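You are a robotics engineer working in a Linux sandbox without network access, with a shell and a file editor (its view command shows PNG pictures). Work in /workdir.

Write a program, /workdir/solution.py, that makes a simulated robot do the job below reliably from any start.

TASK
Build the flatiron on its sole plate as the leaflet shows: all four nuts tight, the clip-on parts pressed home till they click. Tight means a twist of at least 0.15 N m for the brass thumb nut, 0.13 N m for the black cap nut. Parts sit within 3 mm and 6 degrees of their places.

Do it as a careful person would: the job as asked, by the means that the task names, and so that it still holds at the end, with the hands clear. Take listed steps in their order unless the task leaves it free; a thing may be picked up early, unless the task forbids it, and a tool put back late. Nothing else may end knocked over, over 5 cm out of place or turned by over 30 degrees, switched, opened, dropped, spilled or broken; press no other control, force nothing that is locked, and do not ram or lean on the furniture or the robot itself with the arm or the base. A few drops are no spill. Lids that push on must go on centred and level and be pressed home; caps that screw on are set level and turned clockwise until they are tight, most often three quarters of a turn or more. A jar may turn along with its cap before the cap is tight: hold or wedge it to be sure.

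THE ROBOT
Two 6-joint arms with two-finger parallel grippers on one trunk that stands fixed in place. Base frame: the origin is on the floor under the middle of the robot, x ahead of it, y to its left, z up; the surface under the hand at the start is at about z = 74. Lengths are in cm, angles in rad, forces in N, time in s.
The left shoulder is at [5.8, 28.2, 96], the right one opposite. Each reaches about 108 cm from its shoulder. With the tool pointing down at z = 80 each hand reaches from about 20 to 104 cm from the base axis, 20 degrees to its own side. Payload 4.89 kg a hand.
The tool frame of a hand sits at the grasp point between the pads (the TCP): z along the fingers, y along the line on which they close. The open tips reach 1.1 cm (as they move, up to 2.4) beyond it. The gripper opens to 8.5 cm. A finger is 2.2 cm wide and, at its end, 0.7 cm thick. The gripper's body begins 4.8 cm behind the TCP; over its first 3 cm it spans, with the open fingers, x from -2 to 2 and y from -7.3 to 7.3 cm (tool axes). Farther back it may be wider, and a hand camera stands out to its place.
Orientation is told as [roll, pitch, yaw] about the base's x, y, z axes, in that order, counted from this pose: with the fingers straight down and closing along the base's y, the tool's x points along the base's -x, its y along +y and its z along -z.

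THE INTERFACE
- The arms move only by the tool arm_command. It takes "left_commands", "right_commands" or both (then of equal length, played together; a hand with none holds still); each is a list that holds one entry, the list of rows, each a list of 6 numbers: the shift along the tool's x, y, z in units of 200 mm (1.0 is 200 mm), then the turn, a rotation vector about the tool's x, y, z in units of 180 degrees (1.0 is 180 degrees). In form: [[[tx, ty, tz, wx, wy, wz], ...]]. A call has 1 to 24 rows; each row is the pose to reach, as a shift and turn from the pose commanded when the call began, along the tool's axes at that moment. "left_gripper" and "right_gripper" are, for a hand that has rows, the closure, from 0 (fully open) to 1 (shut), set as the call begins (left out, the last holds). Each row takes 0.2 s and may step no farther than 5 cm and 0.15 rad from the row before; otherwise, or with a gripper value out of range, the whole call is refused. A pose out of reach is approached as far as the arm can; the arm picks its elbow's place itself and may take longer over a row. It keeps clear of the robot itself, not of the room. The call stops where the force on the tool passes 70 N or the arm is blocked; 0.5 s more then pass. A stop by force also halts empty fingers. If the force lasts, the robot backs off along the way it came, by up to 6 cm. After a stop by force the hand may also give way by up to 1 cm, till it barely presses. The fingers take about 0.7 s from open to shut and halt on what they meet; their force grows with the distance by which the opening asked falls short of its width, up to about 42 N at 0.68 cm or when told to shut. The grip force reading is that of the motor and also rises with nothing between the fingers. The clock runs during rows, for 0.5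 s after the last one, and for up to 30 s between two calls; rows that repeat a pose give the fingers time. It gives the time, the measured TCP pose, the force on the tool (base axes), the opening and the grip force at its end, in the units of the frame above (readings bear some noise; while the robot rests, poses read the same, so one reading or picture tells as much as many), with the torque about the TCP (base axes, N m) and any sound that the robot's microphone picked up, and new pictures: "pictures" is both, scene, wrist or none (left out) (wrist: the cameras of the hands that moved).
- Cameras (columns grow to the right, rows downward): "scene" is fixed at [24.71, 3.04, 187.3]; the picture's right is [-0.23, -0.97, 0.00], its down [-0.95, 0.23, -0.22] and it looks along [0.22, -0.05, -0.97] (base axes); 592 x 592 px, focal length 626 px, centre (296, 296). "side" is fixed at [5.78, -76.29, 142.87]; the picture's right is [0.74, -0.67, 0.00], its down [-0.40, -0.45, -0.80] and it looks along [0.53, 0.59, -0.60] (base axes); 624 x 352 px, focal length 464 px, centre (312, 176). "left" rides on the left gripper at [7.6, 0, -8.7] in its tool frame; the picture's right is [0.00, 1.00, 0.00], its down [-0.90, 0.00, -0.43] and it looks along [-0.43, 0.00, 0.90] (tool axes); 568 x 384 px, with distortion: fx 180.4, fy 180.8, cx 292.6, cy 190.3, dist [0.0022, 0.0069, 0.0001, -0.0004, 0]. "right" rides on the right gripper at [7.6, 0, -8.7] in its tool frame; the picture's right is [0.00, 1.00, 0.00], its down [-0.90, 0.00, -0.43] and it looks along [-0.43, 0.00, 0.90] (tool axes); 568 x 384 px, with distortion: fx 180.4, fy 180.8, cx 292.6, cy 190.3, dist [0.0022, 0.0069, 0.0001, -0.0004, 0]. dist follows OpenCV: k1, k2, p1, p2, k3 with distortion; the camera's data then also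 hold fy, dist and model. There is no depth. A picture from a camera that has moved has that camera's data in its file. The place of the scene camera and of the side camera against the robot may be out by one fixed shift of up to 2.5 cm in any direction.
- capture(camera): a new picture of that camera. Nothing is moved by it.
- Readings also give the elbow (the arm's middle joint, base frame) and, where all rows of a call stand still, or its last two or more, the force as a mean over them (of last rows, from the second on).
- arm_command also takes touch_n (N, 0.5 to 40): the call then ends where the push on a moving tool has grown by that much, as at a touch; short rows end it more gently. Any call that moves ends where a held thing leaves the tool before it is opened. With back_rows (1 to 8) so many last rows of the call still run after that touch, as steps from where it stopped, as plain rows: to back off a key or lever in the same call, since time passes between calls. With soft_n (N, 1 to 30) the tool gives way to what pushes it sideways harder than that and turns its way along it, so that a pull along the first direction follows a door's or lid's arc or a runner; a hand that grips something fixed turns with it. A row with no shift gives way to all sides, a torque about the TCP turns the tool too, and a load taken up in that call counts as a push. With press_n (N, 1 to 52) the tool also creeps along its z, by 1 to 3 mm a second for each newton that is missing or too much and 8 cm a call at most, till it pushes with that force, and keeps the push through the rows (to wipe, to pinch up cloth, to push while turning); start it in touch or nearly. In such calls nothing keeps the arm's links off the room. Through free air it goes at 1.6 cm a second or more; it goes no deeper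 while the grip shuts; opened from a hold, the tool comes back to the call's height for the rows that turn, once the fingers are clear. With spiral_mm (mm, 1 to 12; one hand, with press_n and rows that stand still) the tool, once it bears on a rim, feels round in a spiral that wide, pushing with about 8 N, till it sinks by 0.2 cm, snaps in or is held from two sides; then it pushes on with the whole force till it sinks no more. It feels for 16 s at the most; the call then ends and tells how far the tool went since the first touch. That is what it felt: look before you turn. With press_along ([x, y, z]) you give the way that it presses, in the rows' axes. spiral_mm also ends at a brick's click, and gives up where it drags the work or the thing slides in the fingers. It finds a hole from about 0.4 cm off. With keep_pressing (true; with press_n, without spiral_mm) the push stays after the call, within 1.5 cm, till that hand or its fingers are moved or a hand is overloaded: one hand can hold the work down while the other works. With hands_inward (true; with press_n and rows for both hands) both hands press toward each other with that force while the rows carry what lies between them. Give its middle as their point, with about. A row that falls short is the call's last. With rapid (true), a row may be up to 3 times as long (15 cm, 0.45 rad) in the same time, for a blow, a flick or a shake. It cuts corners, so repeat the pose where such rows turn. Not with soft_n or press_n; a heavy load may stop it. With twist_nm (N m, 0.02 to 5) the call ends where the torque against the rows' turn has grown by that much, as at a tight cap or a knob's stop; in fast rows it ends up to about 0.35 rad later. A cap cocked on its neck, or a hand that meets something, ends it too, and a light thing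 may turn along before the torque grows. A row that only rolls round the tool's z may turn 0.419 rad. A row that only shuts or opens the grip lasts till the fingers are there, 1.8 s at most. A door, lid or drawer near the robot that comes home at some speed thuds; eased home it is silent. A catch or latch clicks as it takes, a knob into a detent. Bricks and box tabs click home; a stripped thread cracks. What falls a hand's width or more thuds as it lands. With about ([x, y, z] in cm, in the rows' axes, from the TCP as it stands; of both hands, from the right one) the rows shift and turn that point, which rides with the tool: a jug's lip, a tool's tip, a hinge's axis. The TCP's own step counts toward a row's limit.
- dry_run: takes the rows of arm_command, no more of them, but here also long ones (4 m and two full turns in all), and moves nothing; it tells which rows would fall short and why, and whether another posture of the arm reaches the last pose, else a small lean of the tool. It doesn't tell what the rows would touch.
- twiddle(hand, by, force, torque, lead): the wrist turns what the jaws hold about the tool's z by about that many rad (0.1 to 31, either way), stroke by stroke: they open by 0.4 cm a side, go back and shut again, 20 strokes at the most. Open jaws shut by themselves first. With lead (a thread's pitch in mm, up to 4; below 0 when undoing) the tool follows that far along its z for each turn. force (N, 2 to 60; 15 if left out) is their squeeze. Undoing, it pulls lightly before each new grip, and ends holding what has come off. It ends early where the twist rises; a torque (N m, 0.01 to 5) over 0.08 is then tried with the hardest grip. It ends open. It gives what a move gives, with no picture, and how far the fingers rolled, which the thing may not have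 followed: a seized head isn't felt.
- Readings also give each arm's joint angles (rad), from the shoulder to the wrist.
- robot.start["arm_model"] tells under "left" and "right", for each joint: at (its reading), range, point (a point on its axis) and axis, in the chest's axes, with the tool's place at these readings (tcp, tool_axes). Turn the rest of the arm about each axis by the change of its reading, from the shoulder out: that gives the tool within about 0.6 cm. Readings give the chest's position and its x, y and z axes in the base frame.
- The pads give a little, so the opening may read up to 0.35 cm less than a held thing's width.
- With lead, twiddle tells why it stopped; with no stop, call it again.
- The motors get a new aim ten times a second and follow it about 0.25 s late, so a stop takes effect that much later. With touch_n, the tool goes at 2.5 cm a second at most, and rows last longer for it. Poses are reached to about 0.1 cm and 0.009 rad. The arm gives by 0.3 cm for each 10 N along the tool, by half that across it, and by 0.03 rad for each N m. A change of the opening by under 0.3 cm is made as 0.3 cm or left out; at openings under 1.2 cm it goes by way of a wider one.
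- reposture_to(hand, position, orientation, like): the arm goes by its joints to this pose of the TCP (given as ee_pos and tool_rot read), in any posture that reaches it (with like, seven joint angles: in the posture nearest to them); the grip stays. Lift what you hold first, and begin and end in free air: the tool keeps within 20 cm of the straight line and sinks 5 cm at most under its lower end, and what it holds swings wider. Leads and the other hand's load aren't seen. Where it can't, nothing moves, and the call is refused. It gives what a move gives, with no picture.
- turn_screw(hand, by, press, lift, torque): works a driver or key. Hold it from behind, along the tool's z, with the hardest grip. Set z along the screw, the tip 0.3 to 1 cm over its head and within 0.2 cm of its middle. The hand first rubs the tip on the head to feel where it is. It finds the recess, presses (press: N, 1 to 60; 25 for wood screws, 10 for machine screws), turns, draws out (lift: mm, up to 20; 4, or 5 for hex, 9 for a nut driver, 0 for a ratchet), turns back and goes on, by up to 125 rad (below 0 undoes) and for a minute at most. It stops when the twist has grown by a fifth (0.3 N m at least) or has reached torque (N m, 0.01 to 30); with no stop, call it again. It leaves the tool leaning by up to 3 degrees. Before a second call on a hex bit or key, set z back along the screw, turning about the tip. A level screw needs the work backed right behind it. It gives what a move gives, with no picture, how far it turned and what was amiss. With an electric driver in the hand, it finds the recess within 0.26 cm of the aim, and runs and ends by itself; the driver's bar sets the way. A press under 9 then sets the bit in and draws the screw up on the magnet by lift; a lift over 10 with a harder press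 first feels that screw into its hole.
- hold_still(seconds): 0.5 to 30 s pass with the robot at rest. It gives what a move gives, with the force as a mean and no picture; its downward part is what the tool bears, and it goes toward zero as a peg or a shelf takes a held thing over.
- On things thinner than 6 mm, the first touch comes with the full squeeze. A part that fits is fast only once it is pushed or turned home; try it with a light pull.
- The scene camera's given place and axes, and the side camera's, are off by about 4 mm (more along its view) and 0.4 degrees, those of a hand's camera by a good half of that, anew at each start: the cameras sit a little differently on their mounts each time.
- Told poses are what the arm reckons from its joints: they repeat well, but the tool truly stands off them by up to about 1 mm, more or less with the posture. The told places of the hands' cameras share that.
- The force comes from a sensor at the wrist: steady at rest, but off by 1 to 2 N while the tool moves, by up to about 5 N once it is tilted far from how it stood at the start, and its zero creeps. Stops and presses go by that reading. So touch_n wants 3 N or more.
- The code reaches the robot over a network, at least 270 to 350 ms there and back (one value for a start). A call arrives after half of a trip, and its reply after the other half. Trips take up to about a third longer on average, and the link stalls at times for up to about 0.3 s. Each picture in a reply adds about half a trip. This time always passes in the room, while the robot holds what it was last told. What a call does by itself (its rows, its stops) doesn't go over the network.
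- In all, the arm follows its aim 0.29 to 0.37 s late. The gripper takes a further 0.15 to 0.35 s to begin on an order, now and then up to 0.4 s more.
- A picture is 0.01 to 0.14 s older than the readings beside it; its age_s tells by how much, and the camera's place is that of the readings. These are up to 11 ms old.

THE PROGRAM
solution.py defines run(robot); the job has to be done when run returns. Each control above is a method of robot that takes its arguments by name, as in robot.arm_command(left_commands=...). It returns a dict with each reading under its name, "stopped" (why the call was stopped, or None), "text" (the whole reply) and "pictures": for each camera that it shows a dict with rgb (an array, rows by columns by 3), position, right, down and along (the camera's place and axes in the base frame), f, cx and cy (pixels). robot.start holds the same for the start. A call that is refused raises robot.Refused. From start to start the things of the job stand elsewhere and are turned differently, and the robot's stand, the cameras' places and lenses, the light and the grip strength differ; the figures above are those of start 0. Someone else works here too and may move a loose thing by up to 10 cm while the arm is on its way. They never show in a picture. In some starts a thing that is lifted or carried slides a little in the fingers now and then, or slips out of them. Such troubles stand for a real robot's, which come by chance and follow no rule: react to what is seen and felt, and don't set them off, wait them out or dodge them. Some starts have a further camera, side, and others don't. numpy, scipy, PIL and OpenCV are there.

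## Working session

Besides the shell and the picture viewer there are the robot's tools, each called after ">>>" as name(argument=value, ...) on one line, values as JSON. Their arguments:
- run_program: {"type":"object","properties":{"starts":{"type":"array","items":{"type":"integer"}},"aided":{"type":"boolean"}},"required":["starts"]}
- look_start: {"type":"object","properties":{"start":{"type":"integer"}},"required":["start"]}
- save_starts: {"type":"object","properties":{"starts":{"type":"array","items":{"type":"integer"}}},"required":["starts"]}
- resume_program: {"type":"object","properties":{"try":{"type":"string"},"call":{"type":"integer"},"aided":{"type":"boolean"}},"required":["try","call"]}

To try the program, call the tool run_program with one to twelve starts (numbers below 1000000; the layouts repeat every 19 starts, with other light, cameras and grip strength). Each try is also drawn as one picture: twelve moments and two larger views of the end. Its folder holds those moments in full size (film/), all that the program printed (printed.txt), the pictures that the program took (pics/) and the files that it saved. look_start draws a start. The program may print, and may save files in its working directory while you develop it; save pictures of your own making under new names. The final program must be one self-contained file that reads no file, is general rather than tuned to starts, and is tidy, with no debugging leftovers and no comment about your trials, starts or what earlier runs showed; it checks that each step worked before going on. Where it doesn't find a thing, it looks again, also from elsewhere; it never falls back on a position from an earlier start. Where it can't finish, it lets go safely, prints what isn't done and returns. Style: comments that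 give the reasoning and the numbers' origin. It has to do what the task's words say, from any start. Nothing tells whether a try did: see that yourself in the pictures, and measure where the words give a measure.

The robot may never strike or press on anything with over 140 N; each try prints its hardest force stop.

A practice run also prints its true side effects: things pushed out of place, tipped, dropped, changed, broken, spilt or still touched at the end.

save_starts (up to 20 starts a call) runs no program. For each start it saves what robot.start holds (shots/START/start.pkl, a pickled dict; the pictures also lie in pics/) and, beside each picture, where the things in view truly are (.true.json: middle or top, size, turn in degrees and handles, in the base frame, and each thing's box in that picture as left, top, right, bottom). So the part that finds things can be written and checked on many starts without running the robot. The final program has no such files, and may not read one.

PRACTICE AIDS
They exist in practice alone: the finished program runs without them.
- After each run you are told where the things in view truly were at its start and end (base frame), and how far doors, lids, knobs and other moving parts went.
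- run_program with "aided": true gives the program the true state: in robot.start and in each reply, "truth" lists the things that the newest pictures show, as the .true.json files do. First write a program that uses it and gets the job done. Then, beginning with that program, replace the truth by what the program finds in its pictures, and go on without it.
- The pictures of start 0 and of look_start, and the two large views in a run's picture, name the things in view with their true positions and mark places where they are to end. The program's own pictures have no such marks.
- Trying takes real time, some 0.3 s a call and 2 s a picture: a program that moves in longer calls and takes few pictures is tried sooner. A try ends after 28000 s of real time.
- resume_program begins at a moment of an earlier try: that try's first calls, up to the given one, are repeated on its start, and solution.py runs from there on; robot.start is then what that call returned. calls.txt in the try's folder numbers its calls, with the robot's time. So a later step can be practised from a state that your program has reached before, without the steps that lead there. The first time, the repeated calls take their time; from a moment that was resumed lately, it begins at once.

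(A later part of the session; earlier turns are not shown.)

```bash
cd /workdir; cat src/e_arm.py src/f_bench.py
```

```text
# ----------------------------------------------------------------------------
# The arms
# ----------------------------------------------------------------------------

class Trouble(Exception):
    """Something did not go as planned; the step may be tried again."""


DOWN = np.diag([-1.0, 1, -1, 1])  # the tool with its fingers straight down, closing along y
WIDEST = 8.5


def tip(width):
    """How far the finger tips reach beyond the TCP. They swing on links of 5.67 cm (fitted to touches)."""
    return np.sqrt(5.67 ** 2 - (width / 2 - 0.55) ** 2) - 3.23


@functools.cache
def fingers(width):
    """Pad, finger and linkage of both sides at an opening, in the tool's frame."""
    h, end = width / 2, tip(width)
    link = ((h, end - 3.9), (h + 1.35, end - 3.9), (h + 3.3, end - 4.6), (max(h + 3.3, 6), -9), (0.4, -9), (0.4, -4.8))
    side = [box((-1.1, 1.1), (h, h + 0.7), (end - 0.8, end)),
            box((-1.1, 1.1), (h, h + 1.35), (end - 3.9, end - 0.75)),
            np.array([(x, y, z) for y, z in link for x in (-1.9, 1.9)])]
    return Shape(side + [points * (1, -1, 1) for points in side])


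# Palm, body, camera, the bracket opposite it and the wrist, each with about half a centimetre to spare.
HAND = Shape([box((-2.3, 2.3), (-4.2, 4.2), (-10, -4.6)), lathe([(4.3, -9.5), (4.3, -18)], sides=12),
              box((3, 10.4), (-3, 3), (-13, -7.8)), box((-6.1, -3), (-2.4, 2.4), (-13.4, -7.9)),
              lathe([(5, -17), (8, -25), (8, -36)], sides=12)])


@functools.cache
def gripper_cloud(width):
    if width != round(width, 1):
        return gripper_cloud(round(width, 1))
    cloud = fingers(width).cloud
    return np.vstack([cloud[cloud[:, 2] > -4], cloud[::5], HAND.corners, HAND.cloud[::12]])


def camera_pose(picture):
    axes = np.c_[picture['right'], picture['down'], picture['along']]
    return pose(picture['position'], Rotation.from_matrix(axes).as_matrix())


class Chain:
    """The kinematics of one arm, to choose among poses before moving."""

    REAL = [0, 1, 3, 4, 5, 6]  # the third of the seven joints that are told does not move

    def __init__(self, model, chest):
        self.home = np.array(model['at'])[self.REAL]
        self.lowest, self.highest = np.array(model['range'])[self.REAL].T
        self.points = np.array(model['point'])[self.REAL] + chest
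        self.axes = unit(np.array(model['axis'])[self.REAL])
        self.tool = pose(np.add(model['tcp'], chest), Rotation.from_matrix(np.transpose(model['tool_axes'])).as_matrix())

    def forward(self, joints):
        """The tool's pose, and each joint's axis and a point on it."""
        R, t, axes, points = np.eye(3), np.zeros(3), [], []
        for angle, axis, point in zip(joints - self.home, self.axes, self.points):
            axes.append(R @ axis)
            points.append(R @ point + t)
            R = R @ cv2.Rodrigues(angle * axis)[0]
            t = points[-1] - R @ point
        return pose(t, R) @ self.tool, np.array(axes), np.array(points)

    def solve(self, goal, spare=0.15):
        """Joint angles for a pose, in the posture that the arm starts in, or None if that is near a limit."""
        joints = self.home.copy()
        for _ in range(30):
            T, axes, points = self.forward(joints)
            miss = np.r_[goal[:3, 3] - T[:3, 3], 30 * np.cross(T[:3, 2], goal[:3, 2])]
            if norm(miss) < 0.02:
                break
            swing = axes - np.outer(axes @ T[:3, 2], T[:3, 2])
            J = np.c_[np.cross(axes, T[:3, 3] - points), 30 * swing].T[:, :5]
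            step = np.linalg.solve(J.T @ J + np.eye(5), J.T @ miss)
            joints[:5] += step / max(1, np.abs(step).max() / 0.4)
        else:
            return None
        joints[5] = wrapped(joints[5] + np.sign(axes[5] @ T[:3, 2]) * heading(T[:3, :3].T @ goal[:3, 0]))
        within = (joints > self.lowest + spare) & (joints < self.highest - spare)
        # With the elbow or the wrist nearly straight, small moves of the tool need large ones of the joints.
        return joints if within.all() and joints[2] > 0.35 and np.sin(joints[4]) > 0.4 else None


class Arm:
    def __init__(self, robot, side):
        self.robot, self.side = robot, side
        self.sign = 1 if side == 'left' else -1
        self.chain = Chain(robot.start['arm_model'][side], robot.start['chest position'])
        self.read(robot.start)
        self.aim = self.tool
        self.mount = inv(self.tool) @ camera_pose(robot.start['pictures'][side])
        self.calibrated = False
        self.held = None  # a Thing whose pose is given in the tool's frame

    def read(self, reply):
        self.reply = reply
        turn = Rotation.from_euler('xyz', reply[f'{self.side}_tool_rot']).as_matrix()
        self.tool = pose(reply[f'{self.side}_ee_pos'], turn) @ DOWN
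        self.width = reply[f'{self.side}_gripper_width']
        self.force = np.array(reply[f'{self.side}_wrist_force'])

    def call(self, control, **arguments):
        try:
            self.read(getattr(self.robot, control)(**arguments))
        except self.robot.Refused as refusal:
            raise Trouble(f'{control} was refused: {refusal}') from refusal
        self.aim = self.tool

    def rows(self, poses):
        return {f'{self.side}_commands': [[[*(D[:3, 3] / 20), *(rotvec(D) / PI)] for D in inv(self.aim) @ poses]]}

    def send(self, poses, **options):
        """One call. The aim is carried on, as the reading lags it by the drives' play, unless the call cut it short."""
        self.call('arm_command', **self.rows(poses), **options)
        if not self.reply['stopped'] and 'press_n' not in options:
            self.aim = poses[-1]

    def follow(self, poses, **options):
        """Goes through poses in free air."""
        while poses:
            # A call takes 24 rows, and its rotation vectors must stay well below half a turn.
            count = next((k + 1 for k, T in enumerate(poses[:24]) if gap(self.aim, T)[1] > 1.7), 24)
            self.send(poses[:count], **options)
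            poses = poses[count:]
            if self.reply['stopped']:
                raise Trouble(f'the {self.side} arm was stopped: {self.reply["stopped"]}')
        if gap(self.tool, self.aim)[0] > 1.5:
            self.aim = self.tool
            raise Trouble(f'the {self.side} arm fell short')

    @staticmethod
    def line(A, B, step=4.0):
        distance, angle = gap(A, B)
        count = int(max(distance / step, angle / 0.12)) + 1
        return [between(A, B, (k + 1) / count) for k in range(count)]

    def move(self, goal, step=4.0):
        self.follow(self.line(self.aim, goal, step) + [goal])

    def settle(self, goal):
        """Goes to a pose nearby and makes up for the half millimetre of play in the drives."""
        self.move(goal, 1.0)
        for _ in range(2):
            if gap(self.tool, goal)[0] > 0.025:
                self.send([shifted(self.aim, goal[:3, 3] - self.tool[:3, 3])])

    def touch(self, goal, step=0.4, force=5.0):
        """Goes slowly toward a pose; tells whether it met something on the way."""
        self.send(self.line(self.aim, goal, max(step, gap(self.aim, goal)[0] / 23)), touch_n=force)
        return bool(self.reply['stopped'])

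    def press(self, force, rows=15, **options):
        """Pushes straight down, whichever way the hand leans."""
        self.send([self.aim] * rows, press_n=force, press_along=list(-self.aim[2, :3]), **options)

    def open(self, width):
        self.send([self.aim], **{f'{self.side}_gripper': float(np.clip(1 - width / WIDEST, 0, 1))})

    @property
    def cloud(self):
        """Points on the hand and on what it holds."""
        return np.vstack([gripper_cloud(self.width)] + ([self.held.cloud] if self.held else []))

    def sweep(self, goal):
        """Poses on a straight line to the goal, turning as the joints would, so that no limit is crossed."""
        start, end = self.chain.solve(self.aim, -0.1), self.chain.solve(goal, 0.03)
        if end is None:
            raise Trouble(f'a pose is out of the {self.side} arm\'s reach')
        if start is None:
            start = np.array(self.reply[f'{self.side}_joint angles'])[Chain.REAL]
        count = int(gap(self.aim, goal)[0] / 4 + np.abs(end - start).sum() / 0.06) + 2
        return [pose((1 - s) * self.aim[:3, 3] + s * goal[:3, 3], self.chain.forward(start + s * (end - start))[0][:3, :3])
                for s in np.linspace(0, 1, count)[:-1]] + [goal]

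    def travel(self, goal, ground):
        """Straight up as far as needed to pass over everything, across, and straight down to the goal."""
        path = self.sweep(goal)
        cloud = self.cloud[::4]
        top = max(T[2, 3] + ground.headroom(carry(T, cloud)) for T in path)
        heights = np.linspace(max(top, self.aim[2, 3]), max(top, goal[2, 3]), len(path))
        path = [shifted(T, (z - T[2, 3]) * EZ) for T, z in zip(path, heights)]
        # Rows may be 5 cm and 0.15 rad long, three times that when rapid, which is for an empty hand.
        limits = np.array((4.8, 0.125) if self.held else (10, 0.36))
        across = path[:1]
        for T, following in zip(path[1:], path[2:]):
            if (gap(across[-1], following) > limits).any():
                across.append(T)
        # The arm follows late and would cut the corners, so it dwells on them.
        up = self.line(self.aim, path[0]) + [path[0]] if top > self.aim[2, 3] + 0.1 else []
        down = [path[-1]] + self.line(path[-1], goal) if top > goal[2, 3] + 0.1 else []
        self.follow(up + across[1:] + [path[-1]] + down + [goal], rapid=not self.held)

    def look(self):
        """A picture from the hand, once it has come to rest."""
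        self.send([self.aim], pictures='wrist')
        view = View(self.reply['pictures'][self.side], self.tool @ self.mount, [(fingers(round(self.width, 1)), self.tool)])
        view.tool = self.tool
        return view

    def facing(self, point, turn, distance, aside=0.0, ahead=0.0):
        """The tool's pose from which a point shows that far off, in the middle of what the fingers leave free."""
        return pose(point) @ turn @ pose(-self.mount[:3, 3] - distance * np.array([-0.12 - ahead, aside, 1]))


# ----------------------------------------------------------------------------
# What is known of the bench
# ----------------------------------------------------------------------------

def calibrate(arm, thing, views):
    """Fits the camera's mount and a thing's pose together; the told mount is off by a few mm."""
    stiffness = np.diag(1 / np.square([0.1] * 3 + [1] * 3 + [0.01] * 3 + [0.3] * 3))
    T, moved = thing.T, np.zeros(12)
    for reach, width in ((8, 6), (8, 5), (6, 4), (5, 3), (4, 2), (3, 1.5), (3, 1.2), (3, 1.2)):
        H, g = stiffness.copy(), -stiffness @ moved
        for view in views:
            view.camera = view.tool @ arm.mount
            edges = Edges(thing.kind, T, [view], reach)
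            offset, clear = edges.nearest(width)
            weight = clear * edges.length * trust(offset, width) / width
            J = np.c_[edges.motion(T[:3, 3], np.eye(3)), -edges.motion(view.eye, view.camera[:3, :3])]
            H += J.T @ (J * weight[:, None])
            g += J.T @ (weight * offset)
        step = np.linalg.solve(H, g)
        T = nudged(T, T[:3, 3], np.eye(3), step[:6])
        arm.mount = arm.mount @ pose(step[9:], step[6:9])
        moved += step
    for view in views:
        view.camera = view.tool @ arm.mount
    thing.T = T


class Bench:
    def __init__(self, robot):
        self.left, self.right = self.arms = Arm(robot, 'left'), Arm(robot, 'right')
        self.board = self.leaflet = None
        self.built = []  # the sole plate and what is on it
        self.loose = []
        self.mistakes = []  # things that a close look did not bear out
        self.surveys = 0

    @property
    def iron(self):
        return self.built[0].T

    @property
    def fixed(self):
        return self.built + [Thing(STUDS, self.iron), self.leaflet]

    def ground(self, *without):
        return Ground(self.board, [thing for thing in self.fixed + self.loose if thing not in without])

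    def other(self, arm):
        return self.right if arm is self.left else self.left

    def park(self, arm):
        """Puts an arm aside, beyond the end of the board."""
        aside = pose((40, 66 * arm.sign, 106)) @ DOWN
        if gap(arm.aim, aside)[0] > 1:
            arm.travel(aside, self.ground())

    def take_turn(self, arm):
        self.park(self.other(arm))

    def arms_for(self, point):
        """Both arms, the nearer one first."""
        return self.arms if point[1] > self.board[1, 3] else self.arms[::-1]

    def look_from(self, arm, poses):
        """Views from those poses that are in reach, or from as far above them as the things below need."""
        ground, views = self.ground(), []
        for T in poses:
            T = shifted(T, max(0, ground.headroom(carry(T, arm.cloud))) * EZ)
            if arm.chain.solve(T) is not None:
                arm.travel(T, ground)
                views.append(arm.look())
        return views

    def find_board(self):
        """Looks down from 40 cm, where each camera takes in half of the table, and from farther out if need be."""
        views = []
        for x in (66, 48, 80):
            for arm in self.arms:
                T = pose((x, 26 * arm.sign, 114)) @ DOWN
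                arm.move(T) if self.board is None else arm.travel(T, self.ground())
                views.append(arm.look())
            board = find_board(views) if len(views) > 2 else None
            if board is not None:
                keep('overview', views)  #DEV
                self.built = self.built or [Thing(SOLE, board @ SOLE_ON_BOARD)]
                self.shift_iron(board @ SOLE_ON_BOARD @ inv(self.iron))
                self.board, self.leaflet = board, Thing(LEAFLET, find_leaflet(views, board))
                return
        raise Trouble('the board is not to be seen')

    def shift_iron(self, by):
        for thing in self.built:
            thing.T = by @ thing.T

    def sweep(self, arm):
        """Four views from 20 cm up that cover the arm's half of the board and the table round it.

        Each survey takes them from other places, so that what was hidden or in shadow shows.
        """
        self.take_turn(arm)
        offset = (0, -3, 3)[self.surveys % 3]
        places = [(x + offset, arm.sign * (y - offset), 19) for x, y in ((-5, 12), (13, 12), (13, 34), (-5, 34))]
        return self.look_from(arm, [self.board @ pose(place) @ DOWN for place in places])

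    def find_loose(self, kinds, views):
        self.board = fit(BOARD, self.board, views, LEVEL, (6, 4, 2))
        self.shift_iron(self.board @ SOLE_ON_BOARD @ inv(self.iron))
        self.loose = find_all(kinds, views, self.board[:2, 3] + (1, 2), (24, 50), Ground(self.board, self.built),
                              [thing.screen for thing in self.fixed], self.mistakes)
        keep('survey', views, self.board, self.iron, self.leaflet.T, self.loose)  #DEV
        log('survey', agreement(BOARD, self.board, views), self.board[:2, 3], [(t.kind.name, round(float(t.score), 2)) for t in self.loose])  #DEV

    def calibrate(self, arm):
        """Views the clearest plate on the arm's side with the hand turned and tilted in several ways."""
        self.take_turn(arm)
        plates = [thing for thing in self.loose if thing.kind in (INSULATOR, DECK, PRESSURE_PLATE)]
        if not plates:
            raise Trouble('no plate is to be seen')
        thing = max(plates, key=lambda thing: thing.score + (self.arms_for(thing.centre)[0] is arm))
        ways = ((0, 0.45, 0, 0), (0, 0, 0.45, 0), (0, -0.45, 0, 0), (-1.4, 0, 0, 0.3),
                (-2.4, 0, 0, -0.3), (0, 0, 0, 0), (1.4, 0, 0, -0.3), (2.4, 0, 0, 0.3))
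        views = self.look_from(arm, [arm.facing(thing.centre, turned(z=-yaw * arm.sign) @ DOWN @ turned(roll, pitch),
                                                17, aside) for yaw, roll, pitch, aside in ways])
        views = [view.behind(other.screen for other in self.loose if other is not thing) for view in views]
        keep(f'calib_{arm.side}', views, arm.mount, thing)  #DEV
        told = arm.mount
        calibrate(arm, thing, views)
        scores = [agreement(thing.kind, thing.T, [view]) for view in views]
        log('calibrated', arm.side, thing.kind.name, (inv(told) @ arm.mount)[:3, 3], rotvec(inv(told) @ arm.mount), np.array(scores))  #DEV
        if len(views) < 6 or sorted(scores)[1] < 0.5 * thing.score:
            arm.mount = told
            raise Trouble(f'the views of the {thing.kind.name} do not agree')
        arm.calibrated = True

    def survey(self, kinds):
        """Finds the board and the loose parts, and at first calibrates the cameras on the way."""
        self.find_board()
        views = {arm: self.sweep(arm) for arm in self.arms}
        self.surveys += 1
        if not all(arm.calibrated for arm in self.arms):
            self.find_loose([kind for kind in kinds if kind.large], sum(views.values(), []))
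            for arm in self.arms[::-1]:
                if not arm.calibrated:
                    self.calibrate(arm)
                    for view in views[arm]:
                        view.camera = view.tool @ arm.mount
        self.find_loose(kinds, sum(views.values(), []))

    def inspect(self, arm, thing):
        """Makes sure of a loose part and its pose from three close views, which take in both of its ends."""
        self.take_turn(arm)
        kind, T = thing.kind, thing.T
        axis = T[:3, 0] if kind.large else T[:3, 2] if abs(T[2, 2]) < 0.7 else EY
        turn = turned(z=wrapped(2 * heading(axis) - PI) / 2) @ DOWN
        views = self.look_from(arm, [arm.facing(thing.centre, turn, 16 if kind.large else 13, aside, ahead)
                                     for aside, ahead in ((0.65, 0), (0, 0.3), (-0.65, 0))])
        if len(views) < 2:
            raise Trouble(f'the {kind.name} is out of reach')
        ground = self.ground(thing)
        known = [other.screen for other in self.fixed + self.loose if other is not thing]
        found = identify(Charts(kind, views, self.board, known), thing.centre[:2], ground, known, [T])
        keep(f'inspect_{kind.name}', views, found, T)  #DEV
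        log('inspect', kind.name, found.score, 'was', thing.score, 'moved', norm(found.centre - thing.centre), found.centre, 'tilt', np.degrees(np.arccos(found.T[2, 2].clip(-1, 1))))  #DEV
        if found.score < max(0.25, 0.5 * thing.score):
            self.mistakes.append(thing)
            raise Trouble(f'the {kind.name} is not where it was')
        thing.T, thing.score = found.T, found.score

    def views_of(self, arm, thing, turn):
        """Two views of the whole of a part on the iron, from either side, with the hand turned as it works there."""
        distance = max(13, 1.12 * np.ptp(thing.cloud @ turn[:3, 0]))
        return self.look_from(arm, [arm.facing(thing.centre, turn, distance, aside) for aside in (0.5, -0.5)])

    def measure(self, thing, views, slack=FLAT):
        """A part of the iron as the views show it; what was fitted after it may hide it."""
        later = self.built[self.built.index(thing) + 1:]
        views = [view.behind(other.screen for other in later) for view in views]
        T = fit(thing.kind, thing.T, views, slack, (5, 3, 2))
        return Thing(thing.kind, T, agreement(thing.kind, T, views))
```

```bash
cd /workdir; cat src/g_plan.py src/h_task.py
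```

```text
# ----------------------------------------------------------------------------
# Choosing how to hold a part and where to put it down
# ----------------------------------------------------------------------------

class Grasp:
    """The tool's pose in a part's frame. The tips reach by depth beyond the middle of the grip."""

    def __init__(self, grip, approach, side, depth, offset=0.0):
        self.grip, self.width = grip, grip.width
        across = side * grip.across
        self.T = pose(grip.middle, np.c_[np.cross(across, approach), across, approach])
        self.T = self.T @ pose((offset, 0, depth - tip(grip.width)))


def fitting_grasps(kind):
    return [Grasp(grip, -EZ, side, grip.middle[2] - grip.tips)
            for grip in kind.grips if grip.tips is not None for side in (1, -1)]


class Station:
    """The hand on a part that has the pose T: how wide the fingers can open there, and what speaks against it."""

    def __init__(self, arm, ground, T, grasp, backs=(0,), raised=0.0):
        self.T, self.grasp, self.tool = T, grasp, T @ grasp.T
        self.cost = np.inf
        poses = [shifted(self.tool @ pose(-back * EZ), raised * EZ) for back in backs]
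        # Play between pad and part, and margin round the hand, from ample to tight.
        for cost, (play, margin) in enumerate(((0.7, 0.5), (0.55, 0.25), (0.35, 0.25), (0.3, 0))):
            self.opening = min(grasp.width + 2 * play, WIDEST)
            checks = [(poses[0], grasp.width)] + [(P, self.opening) for P in poses]
            if all(ground.overlap(carry(P, gripper_cloud(width)), margin) < -0.04 for P, width in checks):
                self.joints = arm.chain.solve(self.tool)
                if self.joints is not None and arm.chain.solve(shifted(self.tool, 10 * EZ)) is not None:
                    self.cost = cost + 0.2 * np.abs(self.joints - arm.chain.home)[4:].sum()
                return


def cheapest(options):
    best = min(options, key=lambda option: option.cost, default=None)
    return best if best and np.isfinite(best.cost) else None


def plan_pick(arm, ground, thing, grasp):
    """The hand comes in along its fingers, so that line has to be free as well."""
    twins = thing.kind.twins if thing.T[2, 2] ** 2 > 0.5 else [np.eye(4), turned(z=PI)][:2 - thing.kind.spin % 2]
    return cheapest(Station(arm, ground, thing.T @ twin, grasp, (0, 1.5, 3.5)) for twin in twins)


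def plan_seat(arm, ground, kind, seat, grasp):
    """The fingers may end a little short: the part is let go 0.5 cm above its seat at the most."""
    return cheapest(Station(arm, ground, seat @ twin, grasp, raised=0.5) for twin in kind.twins)


class Plan:
    def __init__(self, arm, pick, place, cost=0.0):
        self.arm, self.pick, self.place = arm, pick, place
        self.cost = cost + pick.cost + place.cost if pick and place else np.inf


def plan_fit(arm, ground, thing, seat):
    """Takes a part that stands more or less upright straight to its seat."""
    if thing.T[2, 2] < 0.75:
        return None
    kind = thing.kind
    return cheapest(Plan(arm, plan_pick(arm, ground, thing, grasp), plan_seat(arm, ground, kind, seat, grasp),
                         0.0 if kind is DIAL else 1.5 * kind.grips.index(grasp.grip))
                    for grasp in fitting_grasps(kind))


DEPTHS = (1.0, 0.7, 0.45, 0.25, 0.05, -0.15)


def turning_grasps(thing, rest):
    """Grasps with which a part can be taken as it lies and put down in another way, best first.

    The hand leans one way as it takes the part and the other way as it lets go. Each grasp comes with
    the part's pose above a floor at height 0. Where the fingers would meet the floor first, the part
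    drops the last millimetres, or is let go leaning by less than half of what would topple it.
    """
    kind, up = thing.kind, rest[2, :3]
    found = []
    for grip in kind.grips:
        if abs(grip.across @ up) > 0.2:
            continue
        corners = np.vstack([fingers(grip.width).corners, HAND.corners])
        aside = np.cross(grip.across, up)
        for way, lean, short in itertools.product((1, -1), np.arange(0, 1.15, 0.09), (0, 0.12, 0.24, 0.36)):
            approach = -np.cos(lean) * up - way * np.sin(lean) * aside
            if max((thing.T @ twin)[2, :3] @ -approach for twin in kind.twins) < 0.45 or short > lean:
                continue
            T = rest @ pose(turn=-way * short * grip.across)
            body = carry(T, kind.shape.corners - kind.shape.centroid)
            base = carry(rest, kind.shape.corners - kind.shape.centroid)
            foot = base[base[:, 2] < base[:, 2].min() + 0.05]
            if short > 0.5 * np.arctan2(np.abs(foot @ (rest[:3, :3] @ aside)).max(), -foot[0, 2]):
                continue
            T = shifted(T, -(body[:, 2].min() + carry(T, kind.shape.centroid)[2]) * EZ)
            for side, depth, offset in itertools.product((1, -1), DEPTHS, np.arange(-3, 4) * 0.25):
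                grasp = Grasp(grip, approach, side, depth, offset)
                drop = max(0.0, 0.12 - carry(T @ grasp.T, corners)[:, 2].min())
                if drop < 0.35:
                    cost = 6 * short + 8 * drop + 3 * (1 - depth) ** 2 + 3 * (depth < 0) + 2 * offset ** 2 + 0.5 * lean
                    found.append((cost + 0.2 * norm(grip.middle - kind.shape.centroid), grasp, shifted(T, drop * EZ)))
    return sorted(found, key=lambda option: option[0])


def plan_spot(arm, ground, thing, T, pick):
    """A clear spot on the board near the part, with room round it to take it up again."""
    shape = thing.kind.shape
    spots = carry(ground.board, np.mgrid[-13:14:2, -39:40:2, 0:1].reshape(3, -1).T)
    spots = spots[ground.under(spots, 3.0) < BOARD_TOP + 0.02]
    options = []
    for spot in sorted(spots, key=lambda spot: norm(spot - thing.centre) + 0.5 * norm(spot - ground.board[:3, 3])):
        for yaw in np.arange(8) * PI / 4:
            there = pose(spot, (0, 0, yaw)) @ shifted(T, -carry(T, shape.centroid) * (1, 1, 0))
            points = carry(there, shape.cloud)
            if ground.under(points, 1.5).max() < BOARD_TOP + 0.02 and ground.under(points).min() > BOARD_TOP - 0.02:
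                place = Station(arm, ground, there, pick.grasp)
                if np.isfinite(place.cost):
                    place.cost += 0.15 * np.abs(place.joints - pick.joints).sum() + 0.02 * norm(spot - thing.centre)
                    options.append(place)
        if len(options) > 30:
            break
    return cheapest(options)


def plan_turn(arm, ground, thing, rest):
    """Takes a part and puts it down on the board in the given way."""
    plans = []
    floor = ground.under(thing.cloud).min()
    for cost, grasp, T in turning_grasps(thing, rest):
        if plans and cost > min(plan[0] for plan in plans):
            break
        corners = np.vstack([fingers(grasp.width).corners, HAND.corners])
        if max(carry(thing.T @ twin @ grasp.T, corners)[:, 2].min() for twin in thing.kind.twins) > floor + 0.12:
            pick = plan_pick(arm, ground, thing, grasp)
            if pick:
                plans.append((cost + 0.6 * pick.cost, pick, T))
    for cost, pick, T in sorted(plans, key=lambda plan: plan[0])[:4]:
        place = plan_spot(arm, ground, thing, T, pick)
        if place:
            return Plan(arm, pick, place)
    return None


def plan_clear(arm, ground, thing):
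    """Takes a part to a clear spot, lying in the way that needs the least turning."""
    kind = thing.kind
    for rest in sorted(kind.rests, key=lambda rest: -max((thing.T @ twin)[2, :3] @ rest[2, :3] for twin in kind.twins)):
        plan = rest is not UPSIDE_DOWN and plan_turn(arm, ground, thing, rest)
        if plan:
            return plan
    return None


# ----------------------------------------------------------------------------
# The leaflet's steps
# ----------------------------------------------------------------------------

class Step:
    """A part, its seat on the iron, and the part that holds it in place and is therefore measured first."""

    def __init__(self, kind, seat, parent, near, press=0.0, twist=0.0):
        self.kind, self.seat, self.parent, self.near = kind, pose(seat), parent, near
        self.press, self.twist = press, twist
        self.done = False


def leaflet_steps():
    return [
        Step(HEATER, (0, 0, 0), SOLE, 0.7),
        Step(INSULATOR, (0, 0, 0.4), SOLE, 0.7),
        Step(PRESSURE_PLATE, (0, 0, 0.8), SOLE, 0.4),
        Step(BRASS_NUT, (STUD, 0, 1.4), SOLE, 0.7, twist=0.15),
        Step(BRASS_NUT, (-STUD, 0, 1.4), SOLE, 0.7, twist=0.15),
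        Step(TERMINAL, (-6.6, 0, 1.4), PRESSURE_PLATE, 0.3, 20),
        Step(FUSE, (-2.0, -2.15, 1.84), PRESSURE_PLATE, 0.6),
        Step(THERMOSTAT, (0, 0, 1.4), PRESSURE_PLATE, 0.3, 20),
        Step(COVER, (0, 0, 0), SOLE, 0.3),
        Step(DECK, (0, 0, 3.5), COVER, 0.3),
        Step(CAP_NUT, (STUD, 0, 4.2), DECK, 0.7, twist=0.13),
        Step(CAP_NUT, (-STUD, 0, 4.2), DECK, 0.7, twist=0.13),
        Step(DIAL, (0, 0, 4.2), DECK, 0.5, 30),
        Step(HANDLE, (0, 0, 4.2), DECK, 0.4, 40),
        Step(LAMP, (6.5, 0, 9.65), HANDLE, 0.4, 30),
        Step(HEEL_REST, (-8.57, 0, 4.95), HANDLE, 0.7, 30),
        Step(CORD_GUARD, (-6.6, 0, 9.65), HANDLE, 0.4, 30),
    ]


class Job:
    def __init__(self, robot):
        self.bench = Bench(robot)
        self.steps = leaflet_steps()

    def parent(self, step):
        return next(thing for thing in self.bench.built if thing.kind is step.parent)

    def seat(self, step):
        parent_seat = next((other.seat for other in self.steps if other.kind is step.parent), np.eye(4))
        return self.parent(step).T @ inv(parent_seat) @ step.seat

    # -- taking and putting down

    def pick(self, arm, thing, station):
        bench, kind, grasp = self.bench, thing.kind, station.grasp
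        bench.take_turn(arm)
        arm.open(station.opening)
        arm.travel(station.tool @ pose(-3.5 * EZ), bench.ground())
        view = arm.look()
        seen = fit(kind, thing.T, [view], LEVEL, (4, 2))
        score = agreement(kind, seen, [view])
        keep(f'hover_{kind.name}', [view], Thing(kind, seen, score), thing.T)  #DEV
        log('hover', kind.name, score, (seen - thing.T)[:3, 3])  #DEV
        if score < 0.15 or gap(seen, thing.T)[0] > 0.4:
            raise Trouble(f'the {kind.name} has moved')
        if arm.touch(station.tool):
            raise Trouble(f'the fingers met something beside the {kind.name}')
        arm.open(max(grasp.width - 1.2, 0))
        if abs(arm.width - grasp.width + 0.15) > 0.45:
            arm.open(station.opening)
            raise Trouble(f'the fingers missed the {kind.name}')
        # The pads centre the part and line it up; only along them does it keep the place that was seen.
        miss = carry(inv(arm.tool) @ station.T, grasp.grip.middle) - carry(inv(grasp.T), grasp.grip.middle)
        arm.held = Thing(kind, shifted(inv(grasp.T), miss * (1, 0, 1)), thing.score)
        bench.loose.remove(thing)
        arm.follow([shifted(arm.aim, z * EZ) for z in (0.2, 0.5, 1, 2, 3, 4)])

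    def check_held(self, arm):
        """Parts may slide in the fingers, downward and about the line of the grip; the picture tells how far."""
        held, view = arm.held, arm.look()
        kind, T, axes = held.kind, arm.tool @ held.T, arm.tool[:3, :3]
        pads = carry(arm.tool, (0, 0, tip(arm.width) - 0.5))
        slack = (0.02, 0.15, 0.02, 0.3, 0.03, 0.3) if kind.large else (0.01, 0.03, 0.01, 0.04, 0.02, 0.3)
        options = []
        for pitch, drop in itertools.product((0, 0.1, -0.1, 0.2, -0.2, 0.35, -0.35), (0, 0.3)):
            seen = fit(kind, shifted(nudged(T, pads, axes, np.array([0, pitch, 0, 0, 0, 0])), -drop * EZ), [view],
                       slack, (4, 3, 2), axes)
            distance, angle = gap(T, seen)
            score = agreement(kind, seen, [view])
            options.append((score - 0.1 * distance - (0.1 if kind.large else 0.5) * angle, score, seen))
        _, score, seen = max(options, key=lambda option: option[0])
        keep(f'held_{kind.name}', [view], Thing(kind, seen, score), T)  #DEV
        log('held', kind.name, agreement(kind, T, [view]), score, 'shift', carry(inv(arm.tool) @ seen, carry(inv(T), pads)) - carry(inv(arm.tool), pads), 'turn', rotvec(inv(arm.tool) @ seen @ inv(held.T)))  #DEV
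        held.T = inv(arm.tool) @ seen

    def release(self, arm, opening):
        arm.open(opening)
        arm.held = None
        arm.follow([shifted(arm.aim, z * EZ) for z in (0.3, 1, 2, 3.5, 5)])

    def put_down(self, arm, station):
        arm.travel(shifted(station.tool, 2 * EZ), self.bench.ground())
        arm.touch(station.tool, 0.15)
        self.bench.loose.append(Thing(arm.held.kind, station.T, arm.held.score))
        self.release(arm, station.opening)

    def fetch(self, step):
        """Brings the step's part into a hand in a way that it can be fitted; gives that hand's plan."""
        bench = self.bench
        for _ in range(4):
            thing = max((thing for thing in bench.loose if thing.kind is step.kind), key=lambda t: t.T[2, 2], default=None)
            if thing is None:
                raise Trouble(f'the {step.kind.name} is not to be seen')
            arm = bench.arms_for(thing.centre)[0]
            bench.inspect(arm, thing)
            ground = bench.ground(thing)
            plan = plan_fit(arm, ground, thing, self.seat(step))
            if plan:
                self.pick(arm, thing, plan.pick)
                return plan
            if thing.kind is HANDLE:
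                plan = self.hand_over(arm, thing)
                if plan:
                    return plan
            else:
                plan = plan_turn(arm, ground, thing, UPRIGHT)
            plan = plan or plan_clear(arm, ground, thing)
            if not plan:
                raise Trouble(f'there is no way to take the {step.kind.name}')
            self.pick(arm, thing, plan.pick)
            self.check_held(arm)
            self.put_down(arm, plan.place)
        raise Trouble(f'the {step.kind.name} does not stay upright')

    def hand_over(self, giver, thing):
        """The handle lies on its side and is too long to be turned between the fingers. So one hand takes
        it by one end of its grip and leans it halfway over, and the other takes it from its top."""
        bench, taker = self.bench, self.bench.other(giver)
        ground, side = bench.ground(thing), np.sign(thing.T[2, 1])
        top = unit(np.array([0, -giver.sign, 1.0]))
        flank = side * unit(np.array([0, giver.sign, 1.0]))
        meeting = pose((bench.board[0, 3] - 3, 0, 98), np.c_[np.cross(flank, top), flank, top]) @ pose(-5 * EZ)
        plans = []
        for grip, way, depth in itertools.product(HANDLE.grips[2:], (1, -1), (0.9, 0.5)):
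            grasp = Grasp(grip, -side * EY, way, depth)
            plans.append(Plan(giver, plan_pick(giver, ground, thing, grasp), Station(giver, ground, meeting, grasp),
                              -2 * depth))
        given = cheapest(plans)
        if not given:
            return None
        taken = cheapest(Plan(taker, Station(taker, ground, meeting, grasp),
                              plan_seat(taker, ground, HANDLE, bench.iron @ pose(4.2 * EZ), grasp))
                         for grasp in fitting_grasps(HANDLE)
                         if norm(grasp.grip.middle - given.pick.grasp.grip.middle) > 4.2)
        if not taken:
            return None
        self.pick(giver, thing, given.pick)
        giver.travel(meeting @ inv(giver.held.T), ground)
        self.check_held(giver)
        giver.settle(meeting @ inv(giver.held.T))
        taker.open(taken.pick.opening + 1)
        taker.travel(taken.pick.tool @ pose(-10 * EZ), ground)
        taker.move(taken.pick.tool @ pose(-4 * EZ))
        view = taker.look().behind([(fingers(round(giver.width, 1)), giver.tool)])
        seen = fit(HANDLE, giver.tool @ giver.held.T, [view], (0.02,) * 3 + (0.2,) * 3, (5, 3, 2))
        keep('meeting', [view], Thing(HANDLE, seen, agreement(HANDLE, seen, [view])), meeting)  #DEV
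        log('meeting', agreement(HANDLE, seen, [view]), (seen - meeting)[:3, 3], rotvec(inv(meeting) @ seen))  #DEV
        if taker.touch(seen @ taken.pick.grasp.T):
            raise Trouble('the hands met as the handle was handed over')
        taker.open(taken.pick.grasp.width - 1.2)
        if abs(taker.width - taken.pick.grasp.width + 0.15) > 0.45:
            raise Trouble('the second hand missed the handle')
        giver.open(given.pick.opening + 0.6)
        giver.held, taker.held = None, Thing(HANDLE, inv(taken.pick.grasp.T), thing.score)
        giver.move(giver.aim @ pose(-12 * EZ), 2.0)
        bench.park(giver)
        return taken

    def line_up(self, step, plan):
        bench, arm, parent = self.bench, plan.arm, self.parent(step)
        twin = inv(self.seat(step)) @ plan.place.T
        self.check_held(arm)
        views = bench.views_of(arm, parent, pose(turn=plan.place.tool[:3, :3]))
        views = [view.behind([(arm.held.kind.shape, view.tool @ arm.held.T)]) for view in views]
        seen = bench.measure(parent, views)
        keep(f'parent_{parent.kind.name}', views, seen, parent.T)  #DEV
        log('parent', parent.kind.name, seen.score, seen.T[:3, 3], (seen.T - parent.T)[:3, 3], heading(seen.T[:, 0]))  #DEV
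        parent.T = seen.T
        seat = self.seat(step) @ twin
        ground = bench.ground()
        lift = max(ground.overlap(carry(seat, step.kind.shape.cloud), 0.25), 0.6) + 0.8
        arm.travel(shifted(seat @ inv(arm.held.T), (lift + 0.5) * EZ), ground)
        self.check_held(arm)
        arm.settle(shifted(seat @ inv(arm.held.T), lift * EZ))
        return seat

    def lower(self, arm, step, seat):
        def above():
            return (arm.tool @ arm.held.T - seat)[:3, 3]
        arm.touch(shifted(arm.aim, (-0.15 - above()[2]) * EZ), 0.15)
        log('lowered', above(), arm.force)  #DEV
        for _ in range(2):
            if above()[2] > step.near:
                arm.press(12, spiral_mm=3)
                log('spiralled', above(), arm.force)  #DEV
        if above()[2] > step.near:
            raise Trouble(f'the {step.kind.name} does not go in')

    def tighten(self, arm, step, seat):
        R = arm.aim[:3, :3]
        upright = turned(z=heading(-R[:, 0])) @ DOWN
        place = (arm.tool @ arm.held.T)[:2, 3]
        arm.open(arm.width + 0.8)
        arm.held = None
        for _ in range(8):
            arm.settle(shifted(upright, (*place, seat[2, 3] + 0.7 + tip(step.kind.grips[0].width))))
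            arm.call('twiddle', hand=arm.side, by=12.0, lead=0.8, torque=1.5 * step.twist)
            if arm.reply['fingers rolled'] < 11.5:
                return

    def do(self, step):
        bench = self.bench
        plan = self.fetch(step)
        arm = plan.arm
        seat = self.line_up(step, plan)
        checkpoint(self, 'lined', plan, seat)  #DEV
        self.finish(step, plan, seat)

    def finish(self, step, plan, seat):
        bench, arm = self.bench, plan.arm
        self.lower(arm, step, seat)
        if step.press:
            arm.press(step.press)
            log('pressed', (arm.tool @ arm.held.T - seat)[:3, 3])  #DEV
        if step.twist:
            self.tighten(arm, step, seat)
        self.release(arm, plan.place.opening)
        thing = Thing(step.kind, seat)
        bench.built.append(thing)
        step.done = True
        views = bench.views_of(arm, thing, pose(turn=plan.place.tool[:3, :3]))
        seen = bench.measure(thing, views, FREE)
        keep(f'placed_{thing.kind.name}', views, seen, seat)  #DEV
        log('PLACED', thing.kind.name, seen.score, (inv(self.seat(step)) @ seen.T)[:3, 3], rotvec(inv(seat) @ seen.T))  #DEV
        checkpoint(self, 'placed')  #DEV
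```

```bash
cd /workdir; cat dev.py solution.py lg.sh show.py dims.py t21.py t8.py
```

```text
"""dev: load src/*.py into one namespace, with logging helpers"""
import os; os.environ['OMP_NUM_THREADS']=os.environ['OPENBLAS_NUM_THREADS']='1'
import glob,pickle,sys,time,json,copyreg,traceback
for _f in sorted(glob.glob('/workdir/src/*.py')):
    exec(compile(open(_f).read(),_f,'exec'),globals())
cv2.setNumThreads(1)
np.set_printoptions(precision=3,suppress=True,linewidth=200)
KINDS={k.name:k for k in list(globals().values()) if isinstance(k,Kind)}
def _kind(n): return KINDS[n]
copyreg.pickle(Kind,lambda k:(_kind,(k.name,)))
class Proxy:
    """counts calls, logs them to log.txt"""
    now=None
    def __init__(s,robot): s._r=robot; s.n=0; s.t=0; s.start=robot.start; s.Refused=robot.Refused; Proxy.now=s; s.last=robot.start; s.f=open('log.txt','a',buffering=1)
    def __getattr__(s,name):
        def f(**k):
            r=getattr(s._r,name)(**k); s.n+=1; s.t=r.get('t',s.t); s.last=r
            opts={a:b for a,b in k.items() if not a.endswith('commands') and a not in('rapid','pictures')}
            extra=[l for l in r['text'].split('\n') if not l.startswith(('left_','right_','chest','t:')) and 'joints allow' not in l and 'picture' not in l.lower() and l.strip()]
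            if opts or extra or name!='arm_command':
                h='left' if 'left_commands' in k or k.get('hand')=='left' else 'right'
                s.f.write(f"      [{s.n} {s.t:.0f}s] {name} {opts} -> {r.get(h+'_ee_pos')} w={r.get(h+'_gripper_width')} F={r.get(h+'_wrist_force')} M={r.get(h+'_torque')} {' | '.join(extra)}\n")
            return r
        return f
def log(*a):
    p=Proxy.now; t=' '.join(f'{x:.3f}' if isinstance(x,float) else str(x) for x in a)
    if p: p.f.write(f'[{p.n} {p.t:.0f}s] {t}\n')
    else: print(t)
def _pack(v): return dict(rgb=cv2.imencode('.png',v.rgb.astype(np.uint8))[1],f=v.focal[0],fy=v.focal[1],cx=v.centre[0]+.5,cy=v.centre[1]+.5,dist=v.lens,camera=v.camera,tool=v.tool,w=round(2*v.screens[0][0].pieces[0][:,1].min(),1))
def _unpack(p):
    v=View(dict(p,rgb=cv2.imdecode(p['rgb'],1)),p['camera'],[(fingers(p['w']),p['tool'])]); v.tool=p['tool']; return v
def keep(tag,views,*rest):
    if Proxy.now: pickle.dump(([_pack(v) for v in views],rest),open(f'k{Proxy.now.n:04}_{tag}.pkl'.replace(' ','_'),'wb'))
def kept(f):
    v,rest=pickle.load(open(f,'rb')); return ([_unpack(p) for p in v],*rest)
def overlay(K,T,v,n=300,half=None,gam=.7,dots=True,more=()):
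    S=K.shape; c=v.project(carry(T,S.middle))
    h=half or max(12,np.abs(v.project(carry(T,S.corners))-c).max()*1.25); h=min(h,250); s=n/2/h
    A=np.array([[s,0,n/2-s*c[0]],[0,s,n/2-s*c[1]]]); im=cv2.warpAffine(v.rgb[...,::-1].copy(),A,(n,n),flags=cv2.INTER_CUBIC); im=(255*(np.clip(im,0,255)/255.)**gam).astype(np.uint8)
    if dots:
      for (k,t),col in zip([(K,T),*more],[(255,255,0)]+[(255,0,255)]*9):
        for q in v.project(Edges(k,t,[v],2).points)@A[:,:2].T+A[:,2]: cv2.circle(im,(int(q[0]*16),int(q[1]*16)),12,col,-1,cv2.LINE_AA,4)
    return im
def sheet(ims,cols,out='/workdir/v/a.png'):
    ims=list(ims)+[ims[0]*0]*(-len(ims)%cols); cv2.imwrite(out,np.vstack([np.hstack(ims[i:i+cols]) for i in range(0,len(ims),cols)]))
def guarded(f):
    def run(robot):
        try: f(Proxy(robot))
        except Exception: log('CRASH',traceback.format_exc()); print('crash')
    return run
def checkpoint(job,tag,*rest):
    p=Proxy.now; arms=job.bench.arms; saved=[(a.robot,a.reply) for a in arms]
    for a in arms: a.robot=None; a.reply={k:v for k,v in a.reply.items() if k not in('pictures','truth')}
    pickle.dump((job,*rest),open(f'c{p.n:04}_{tag}.pkl'.replace(' ','_'),'wb'))
    for a,(r,q) in zip(arms,saved): a.robot=r; a.reply=q
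def restore(robot,run,n):
    job,*rest=pickle.load(open(glob.glob(f'/workdir/runs/{run}/c{n:04}_*.pkl')[0],'rb')); robot.n=n
    for a in job.bench.arms: a.robot=robot
    for old,new in zip(job.steps,leaflet_steps()): done=old.done; old.__dict__.update(new.__dict__); old.done=done
    return (job,*rest)
def _grip(n,i): return KINDS[n].grips[i]
copyreg.pickle(Grip,lambda g:next((_grip,(k.name,k.grips.index(g))) for k in KINDS.values() if g in k.grips))
import sys; sys.path.insert(0,'/workdir')
from dev import *
@guarded
def run(robot):
    j=Job(robot); b=j.bench
    b.survey([s.kind for s in j.steps]); checkpoint(j,'surveyed')
    for step in j.steps: j.do(step)
    for a in b.arms: b.park(a)
#!/bin/bash
# lg.sh RUN [from-line]: compact log
cat runs/$1*/log.txt | grep -v "_gripper': " | sed -E "s/stopped in row ([0-9]+) \([a-z]+ hand\): the force on the tool changed by as much as was asked[^|]*/TOUCH row \1/; s/'press_along': \[[^]]*\]//; s/arm_command //; s/'hand': '[a-z]+', //; s/^ +/  /" | tail -n +${2:-1} | cut -c1-${W:-330}
"""show.py run pattern... : overlays of kept views"""
from dev import *
run=glob.glob(f'runs/{sys.argv[1]}*')[0]; n=int(os.environ.get('N',260)); ims=[]
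fs=sorted({f for p in sys.argv[2:] for f in glob.glob(f'{run}/k*{p}*.pkl')})
for f in fs:
    views,t,T0=kept(f)[:3]
    for v in views[:int(os.environ.get('V',3))]:
        im=overlay(t.kind,t.T,v,n,half=float(os.environ.get('H',0)) or None,dots=not os.environ.get('RAW')); cv2.putText(im,os.path.basename(f)[1:-4][:24]+' %.2f'%t.score,(2,12),0,.4,(0,255,0),1); ims.append(im)
sheet(ims,min(len(ims),1560//n))
from dev import *
def dimfit(f,d,paints,sets,free=(1e-4,1e-4,.1,1,1,1),sched=((5,4,0),(4,3,0),(5,4,1),(5,4,1),(4,3,1),(4,2,1),(3,1.5,1),(3,1.2,1),(2,1,1),(2,1,1)),pr=.3,creases=True,fixed=()):
    """sets: list of [views,T]"""
    d=dict(d); d0=dict(d); keys=[k for k in d if k not in fixed]
    for reach,width,dims in sched:
        pc,mk=f(d); S=Shape(pc,mk,creases); K=Kind('x',S,paints); a,b,s=S.ends; dP=[]
        for k in keys:
            e=dict(d); e[k]+=1e-3; pc2,mk2=f(e); V=(np.vstack(list(pc2)+[q[0] for q in mk2])-S.vertices)/1e-3; dP.append(V[a]*(1-s)+V[b]*s)
        dP=np.stack(dP,-1); m=len(keys); n=m+6*len(sets); H=np.zeros((n,n)); g=np.zeros(n); rms=[]
        for j,(views,T) in enumerate(sets):
            e=Edges(K,T,views,reach); r,c=e.nearest(width); w=c*e.length*trust(r,width); J=np.zeros((len(r),n)); o=m+6*j
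            J[:,o:o+6]=e.motion(T[:3,3],np.eye(3))
            if dims: J[:,:m]=((e.slope@T[:3,:3])[:,None]@dP[e.index])[:,0]
            H+=J.T@(J*w[:,None]); g+=J.T@(w*r); H[range(o,o+6),range(o,o+6)]+=1/np.square(free); rms.append(np.sqrt(w@r**2/w.sum()))
        H[range(m),range(m)]+=1/pr**2; g[:m]+=[(d0[k]-d[k])/pr**2 for k in keys]
        x=np.linalg.solve(H,g)
        for j,k in enumerate(keys): d[k]+=x[j]
        for j,st in enumerate(sets): st[1]=nudged(st[1],st[1][:3,3],np.eye(3),x[m+6*j:m+6*j+6])
    print(' '.join(f'{k}={v:.3f}' for k,v in d.items())); print('rms',np.round(rms,2))
    return Kind('x',Shape(*f(d),creases),paints)
from dims import *
sets=[]
for f in sorted(glob.glob('runs/016*/k*inspect_term*')):
    vs,t,T0=kept(f); T=t.T
    if T[2,2]<-.5: T=about_middle(TERMINAL,T,UPSIDE_DOWN)
    h=glob.glob(f.split('k0')[0]+'k0%03d_hover_term*'%(int(f.split('k0')[1][:3])+3))+glob.glob(f.split('k0')[0]+'k0%03d_hover_term*'%(int(f.split('k0')[1][:3])+4))
    if h: vs+=kept(h[0])[0]
    up=T[2,:3]; ax=np.eye(3)[np.abs(up).argmax()]*np.sign(up[np.abs(up).argmax()]); u=T[:3,:3]@ax
    T=nudged(T,carry(T,TERMINAL.shape.middle),np.eye(3),np.r_[np.cross(u,EZ),0,0,0]); sets.append([vs,T])
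f=lambda d:([box((-d['a'],d['a']),(-d['b'],d['b']),(0,d['h']))],[hole(d['r'],d['h']+.02,y=y) for y in(-d['s'],d['s'])])
K=dimfit(f,dict(a=.53,b=1.7,h=1.4,r=.27,s=1.02),['china'],sets)
for v,T in sets: print(carry(T,K.shape.corners)[:,2].min(),agreement(K,T,v))
from data import *
from multiprocessing import Pool
SV=pickle.load(open('sv.pkl','rb'))
KK={k.name:k for k in KN.values()}
def job(k):
    truth,close=close_data(k); f=fuse_of(truth); B=pose((f[0]+10.5,f[1]-2.95,BOARD_TOP)); G=Ground(B); out=[]
    things=[Thing(KK[r[0]],r[4]) for r in SV[k][1]]
    for t,h,vs in close:
        K=KN[t['name']]; views=[hview(r,h) for r in vs]; t0=time.process_time()
        tt=[x for r in vs[-1:] for x in r['truth'] if x['name']==t['name']]
        tt=min(tt,key=lambda x:norm(np.subtract(x['centre'],t['centre']))) if tt else t
        me=min([x for x in things if x.kind is K],key=lambda x:norm(x.centre-t['centre']))
        known=[x.screen for x in things if x is not me]+[(SOLE.shape,B@SOLE_ON_BOARD)]
        c=locate(K,views,np.array(tt['centre'][:2]),(2,2),G,[],1)
        if not c: out.append((k,K.name,None,tt)); continue
        x=c[0]; per=[agreement(K,x.T,[v]) for v in views]
        cl=carry(x.T,K.shape.corners); cen=(cl.min(0)+cl.max(0))/2
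        out.append((k,K.name,x.T,tt,x.score,per,cen-tt['centre'],time.process_time()-t0,h,len(out)))
    return out
if __name__=='__main__':
    R=sum(Pool(2).map(job,range(19)),[]); pickle.dump(R,open('cl.pkl','wb'))
    for K in KK:
        g=[r for r in R if r[1]==K and r[2] is not None]; q=lambda a,p=[0,15,50]: np.percentile(a,p).round(2)
        if g: print(f'{K:17}',len(g),'d',q([norm(r[6]) for r in g],[50,90,100]),'score',q([r[4] for r in g]),'minview',q([min(r[5]) for r in g]),'t',q([r[7] for r in g],[50,100]))
    for r in R:
        if r[2] is None: print('none',r[0],r[1],r[3]['centre']); continue
        tilt=np.degrees(np.arccos(r[2][2,2]))
        if norm(r[6])>.6 or r[4]<.6 or ('tilt' in r[3] and abs(tilt-r[3]['tilt'])>10): print(r[0],r[9],r[1],r[6],round(r[4],2),np.round(r[5],2),round(tilt),r[3].get('tilt'))
```

```bash
cd /workdir; ./lg.sh 016 | tail -32; python t21.py; RAW=1 N=250 python show.py 016 inspect_term; ls runs/016*/ | head -80
```

```text
  [264 795s] {'touch_n': 5.0} -> [39.68, 11.39, 77.31] w=4.84 F=[0.8, 0.0, -0.2] M=[-0.05, 0.11, -0.03] 
[267 800s] held terminal block 0.418 0.779 shift [-0.01   0.001  0.052] turn [0.001 0.106 0.   ]
  [269 809s] {'touch_n': 5.0} -> [44.49, 11.61, 77.4] w=3.4 F=[0.5, -0.8, 3.7] M=[0.07, -0.09, -0.1] 
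[277 821s] inspect terminal block 0.844 was 0.772 moved 0.400 [42.994 11.632 75.619] tilt 175.689
[280 827s] hover terminal block 0.604 [ 0.047 -0.033 -0.   ]
  [281 830s] {'touch_n': 5.0} -> [44.01, 11.68, 77.06] w=4.76 F=[1.3, -1.9, 2.8] M=[0.12, -0.22, -0.26] 
[284 835s] held terminal block 0.252 0.593 shift [-0.255  0.002  0.169] turn [-0.003 -0.094  0.004]
  [286 843s] {'touch_n': 5.0} -> [41.86, 11.61, 77.32] w=3.4 F=[0.1, -0.3, 0.8] M=[0.02, 0.01, 0.0] 
[294 856s] inspect terminal block 0.716 was 0.844 moved 0.502 [42.526 11.634 75.471] tilt 93.660
  [298 864s] {} -> [37.63, 11.94, 82.57] w=4.76 F=[0.5, 0.2, -0.6] M=[-0.1, 0.04, -0.04] left hand out of reach, approached as far as the arm can: row 4 (row 4: the arm would meet the robot's body; short by 0.2 cm and 0.105 rad)
[298 864s] CRASH Traceback (most recent call last):
  File "/workdir/dev.py", line 48, in run
  try: f(Proxy(robot))
  ~^^^^^^^^^^^^^^
  File "solution.py", line 7, in run
  for step in j.steps: j.do(step)
  ~~~~^^^^^^
  File "/workdir/src/h_task.py", line 221, in do
  plan = self.fetch(step)
  File "/workdir/src/h_task.py", line 128, in fetch
  self.pick(arm, thing, plan.pick)
  ~~~~~~~~~^^^^^^^^^^^^^^^^^^^^^^^
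  File "/workdir/src/h_task.py", line 56, in pick
  arm.travel(station.tool @ pose(-3.5 * EZ), bench.ground())
  ~~~~~~~~~~^^^^^^^^^^^^^^^^^^^^^^^^^^^^^^^^^^^^^^^^^^^^^^^^
  File "/workdir/src/e_arm.py", line 199, in travel
  self.follow(up + across[1:] + [path[-1]] + down + [goal], rapid=not self.held)
  ~~~~~~~~~~~^^^^^^^^^^^^^^^^^^^^^^^^^^^^^^^^^^^^^^^^^^^^^^^^^^^^^^^^^^^^^^^^^^^
  File "/workdir/src/e_arm.py", line 137, in follow
  raise Trouble(f'the {self.side} arm fell short')
dev.Trouble: the left arm fell short

a=0.516 b=1.679 h=1.357 r=0.296 s=1.001
rms [0.21 0.23 0.21]
74.94235810856566 0.7867603035640189
74.92220838506034 0.8683079478486057
74.97549335535842 0.7903476838946845
c0062_surveyed.pkl
c0085_lined.pkl
c0092_placed.pkl
c0114_lined.pkl
c0121_placed.pkl
c0144_lined.pkl
c0151_placed.pkl
c0173_lined.pkl
c0201_placed.pkl
c0224_lined.pkl
c0252_placed.pkl
calls.txt
film
film.png
k0008_overview.pkl
k0026_survey.pkl
k0043_calib_right.pkl
k0062_calib_left.pkl
k0062_survey.pkl
k0069_inspect_heating_element.pkl
k0072_hover_heating_element.pkl
k0076_held_heating_element.pkl
k0080_parent_sole_plate.pkl
k0082_held_heating_element.pkl
k0092_placed_heating_element.pkl
k0098_inspect_insulating_plate.pkl
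k0101_hover_insulating_plate.pkl
k0105_held_insulating_plate.pkl
k0109_parent_sole_plate.pkl
k0111_held_insulating_plate.pkl
k0121_placed_insulating_plate.pkl
k0127_inspect_pressure_plate.pkl
k0130_hover_pressure_plate.pkl
k0134_held_pressure_plate.pkl
k0139_parent_sole_plate.pkl
k0141_held_pressure_plate.pkl
k0151_placed_pressure_plate.pkl
k0157_inspect_brass_nut.pkl
k0160_hover_brass_nut.pkl
k0164_held_brass_nut.pkl
k0168_parent_sole_plate.pkl
k0170_held_brass_nut.pkl
k0201_placed_brass_nut.pkl
k0208_inspect_brass_nut.pkl
k0211_hover_brass_nut.pkl
k0215_held_brass_nut.pkl
k0219_parent_sole_plate.pkl
k0221_held_brass_nut.pkl
k0252_placed_brass_nut.pkl
k0259_inspect_terminal_block.pkl
k0263_hover_terminal_block.pkl
k0267_held_terminal_block.pkl
k0277_inspect_terminal_block.pkl
k0280_hover_terminal_block.pkl
k0284_held_terminal_block.pkl
k0294_inspect_terminal_block.pkl
log.txt
pics
printed.txt
solution.py
```

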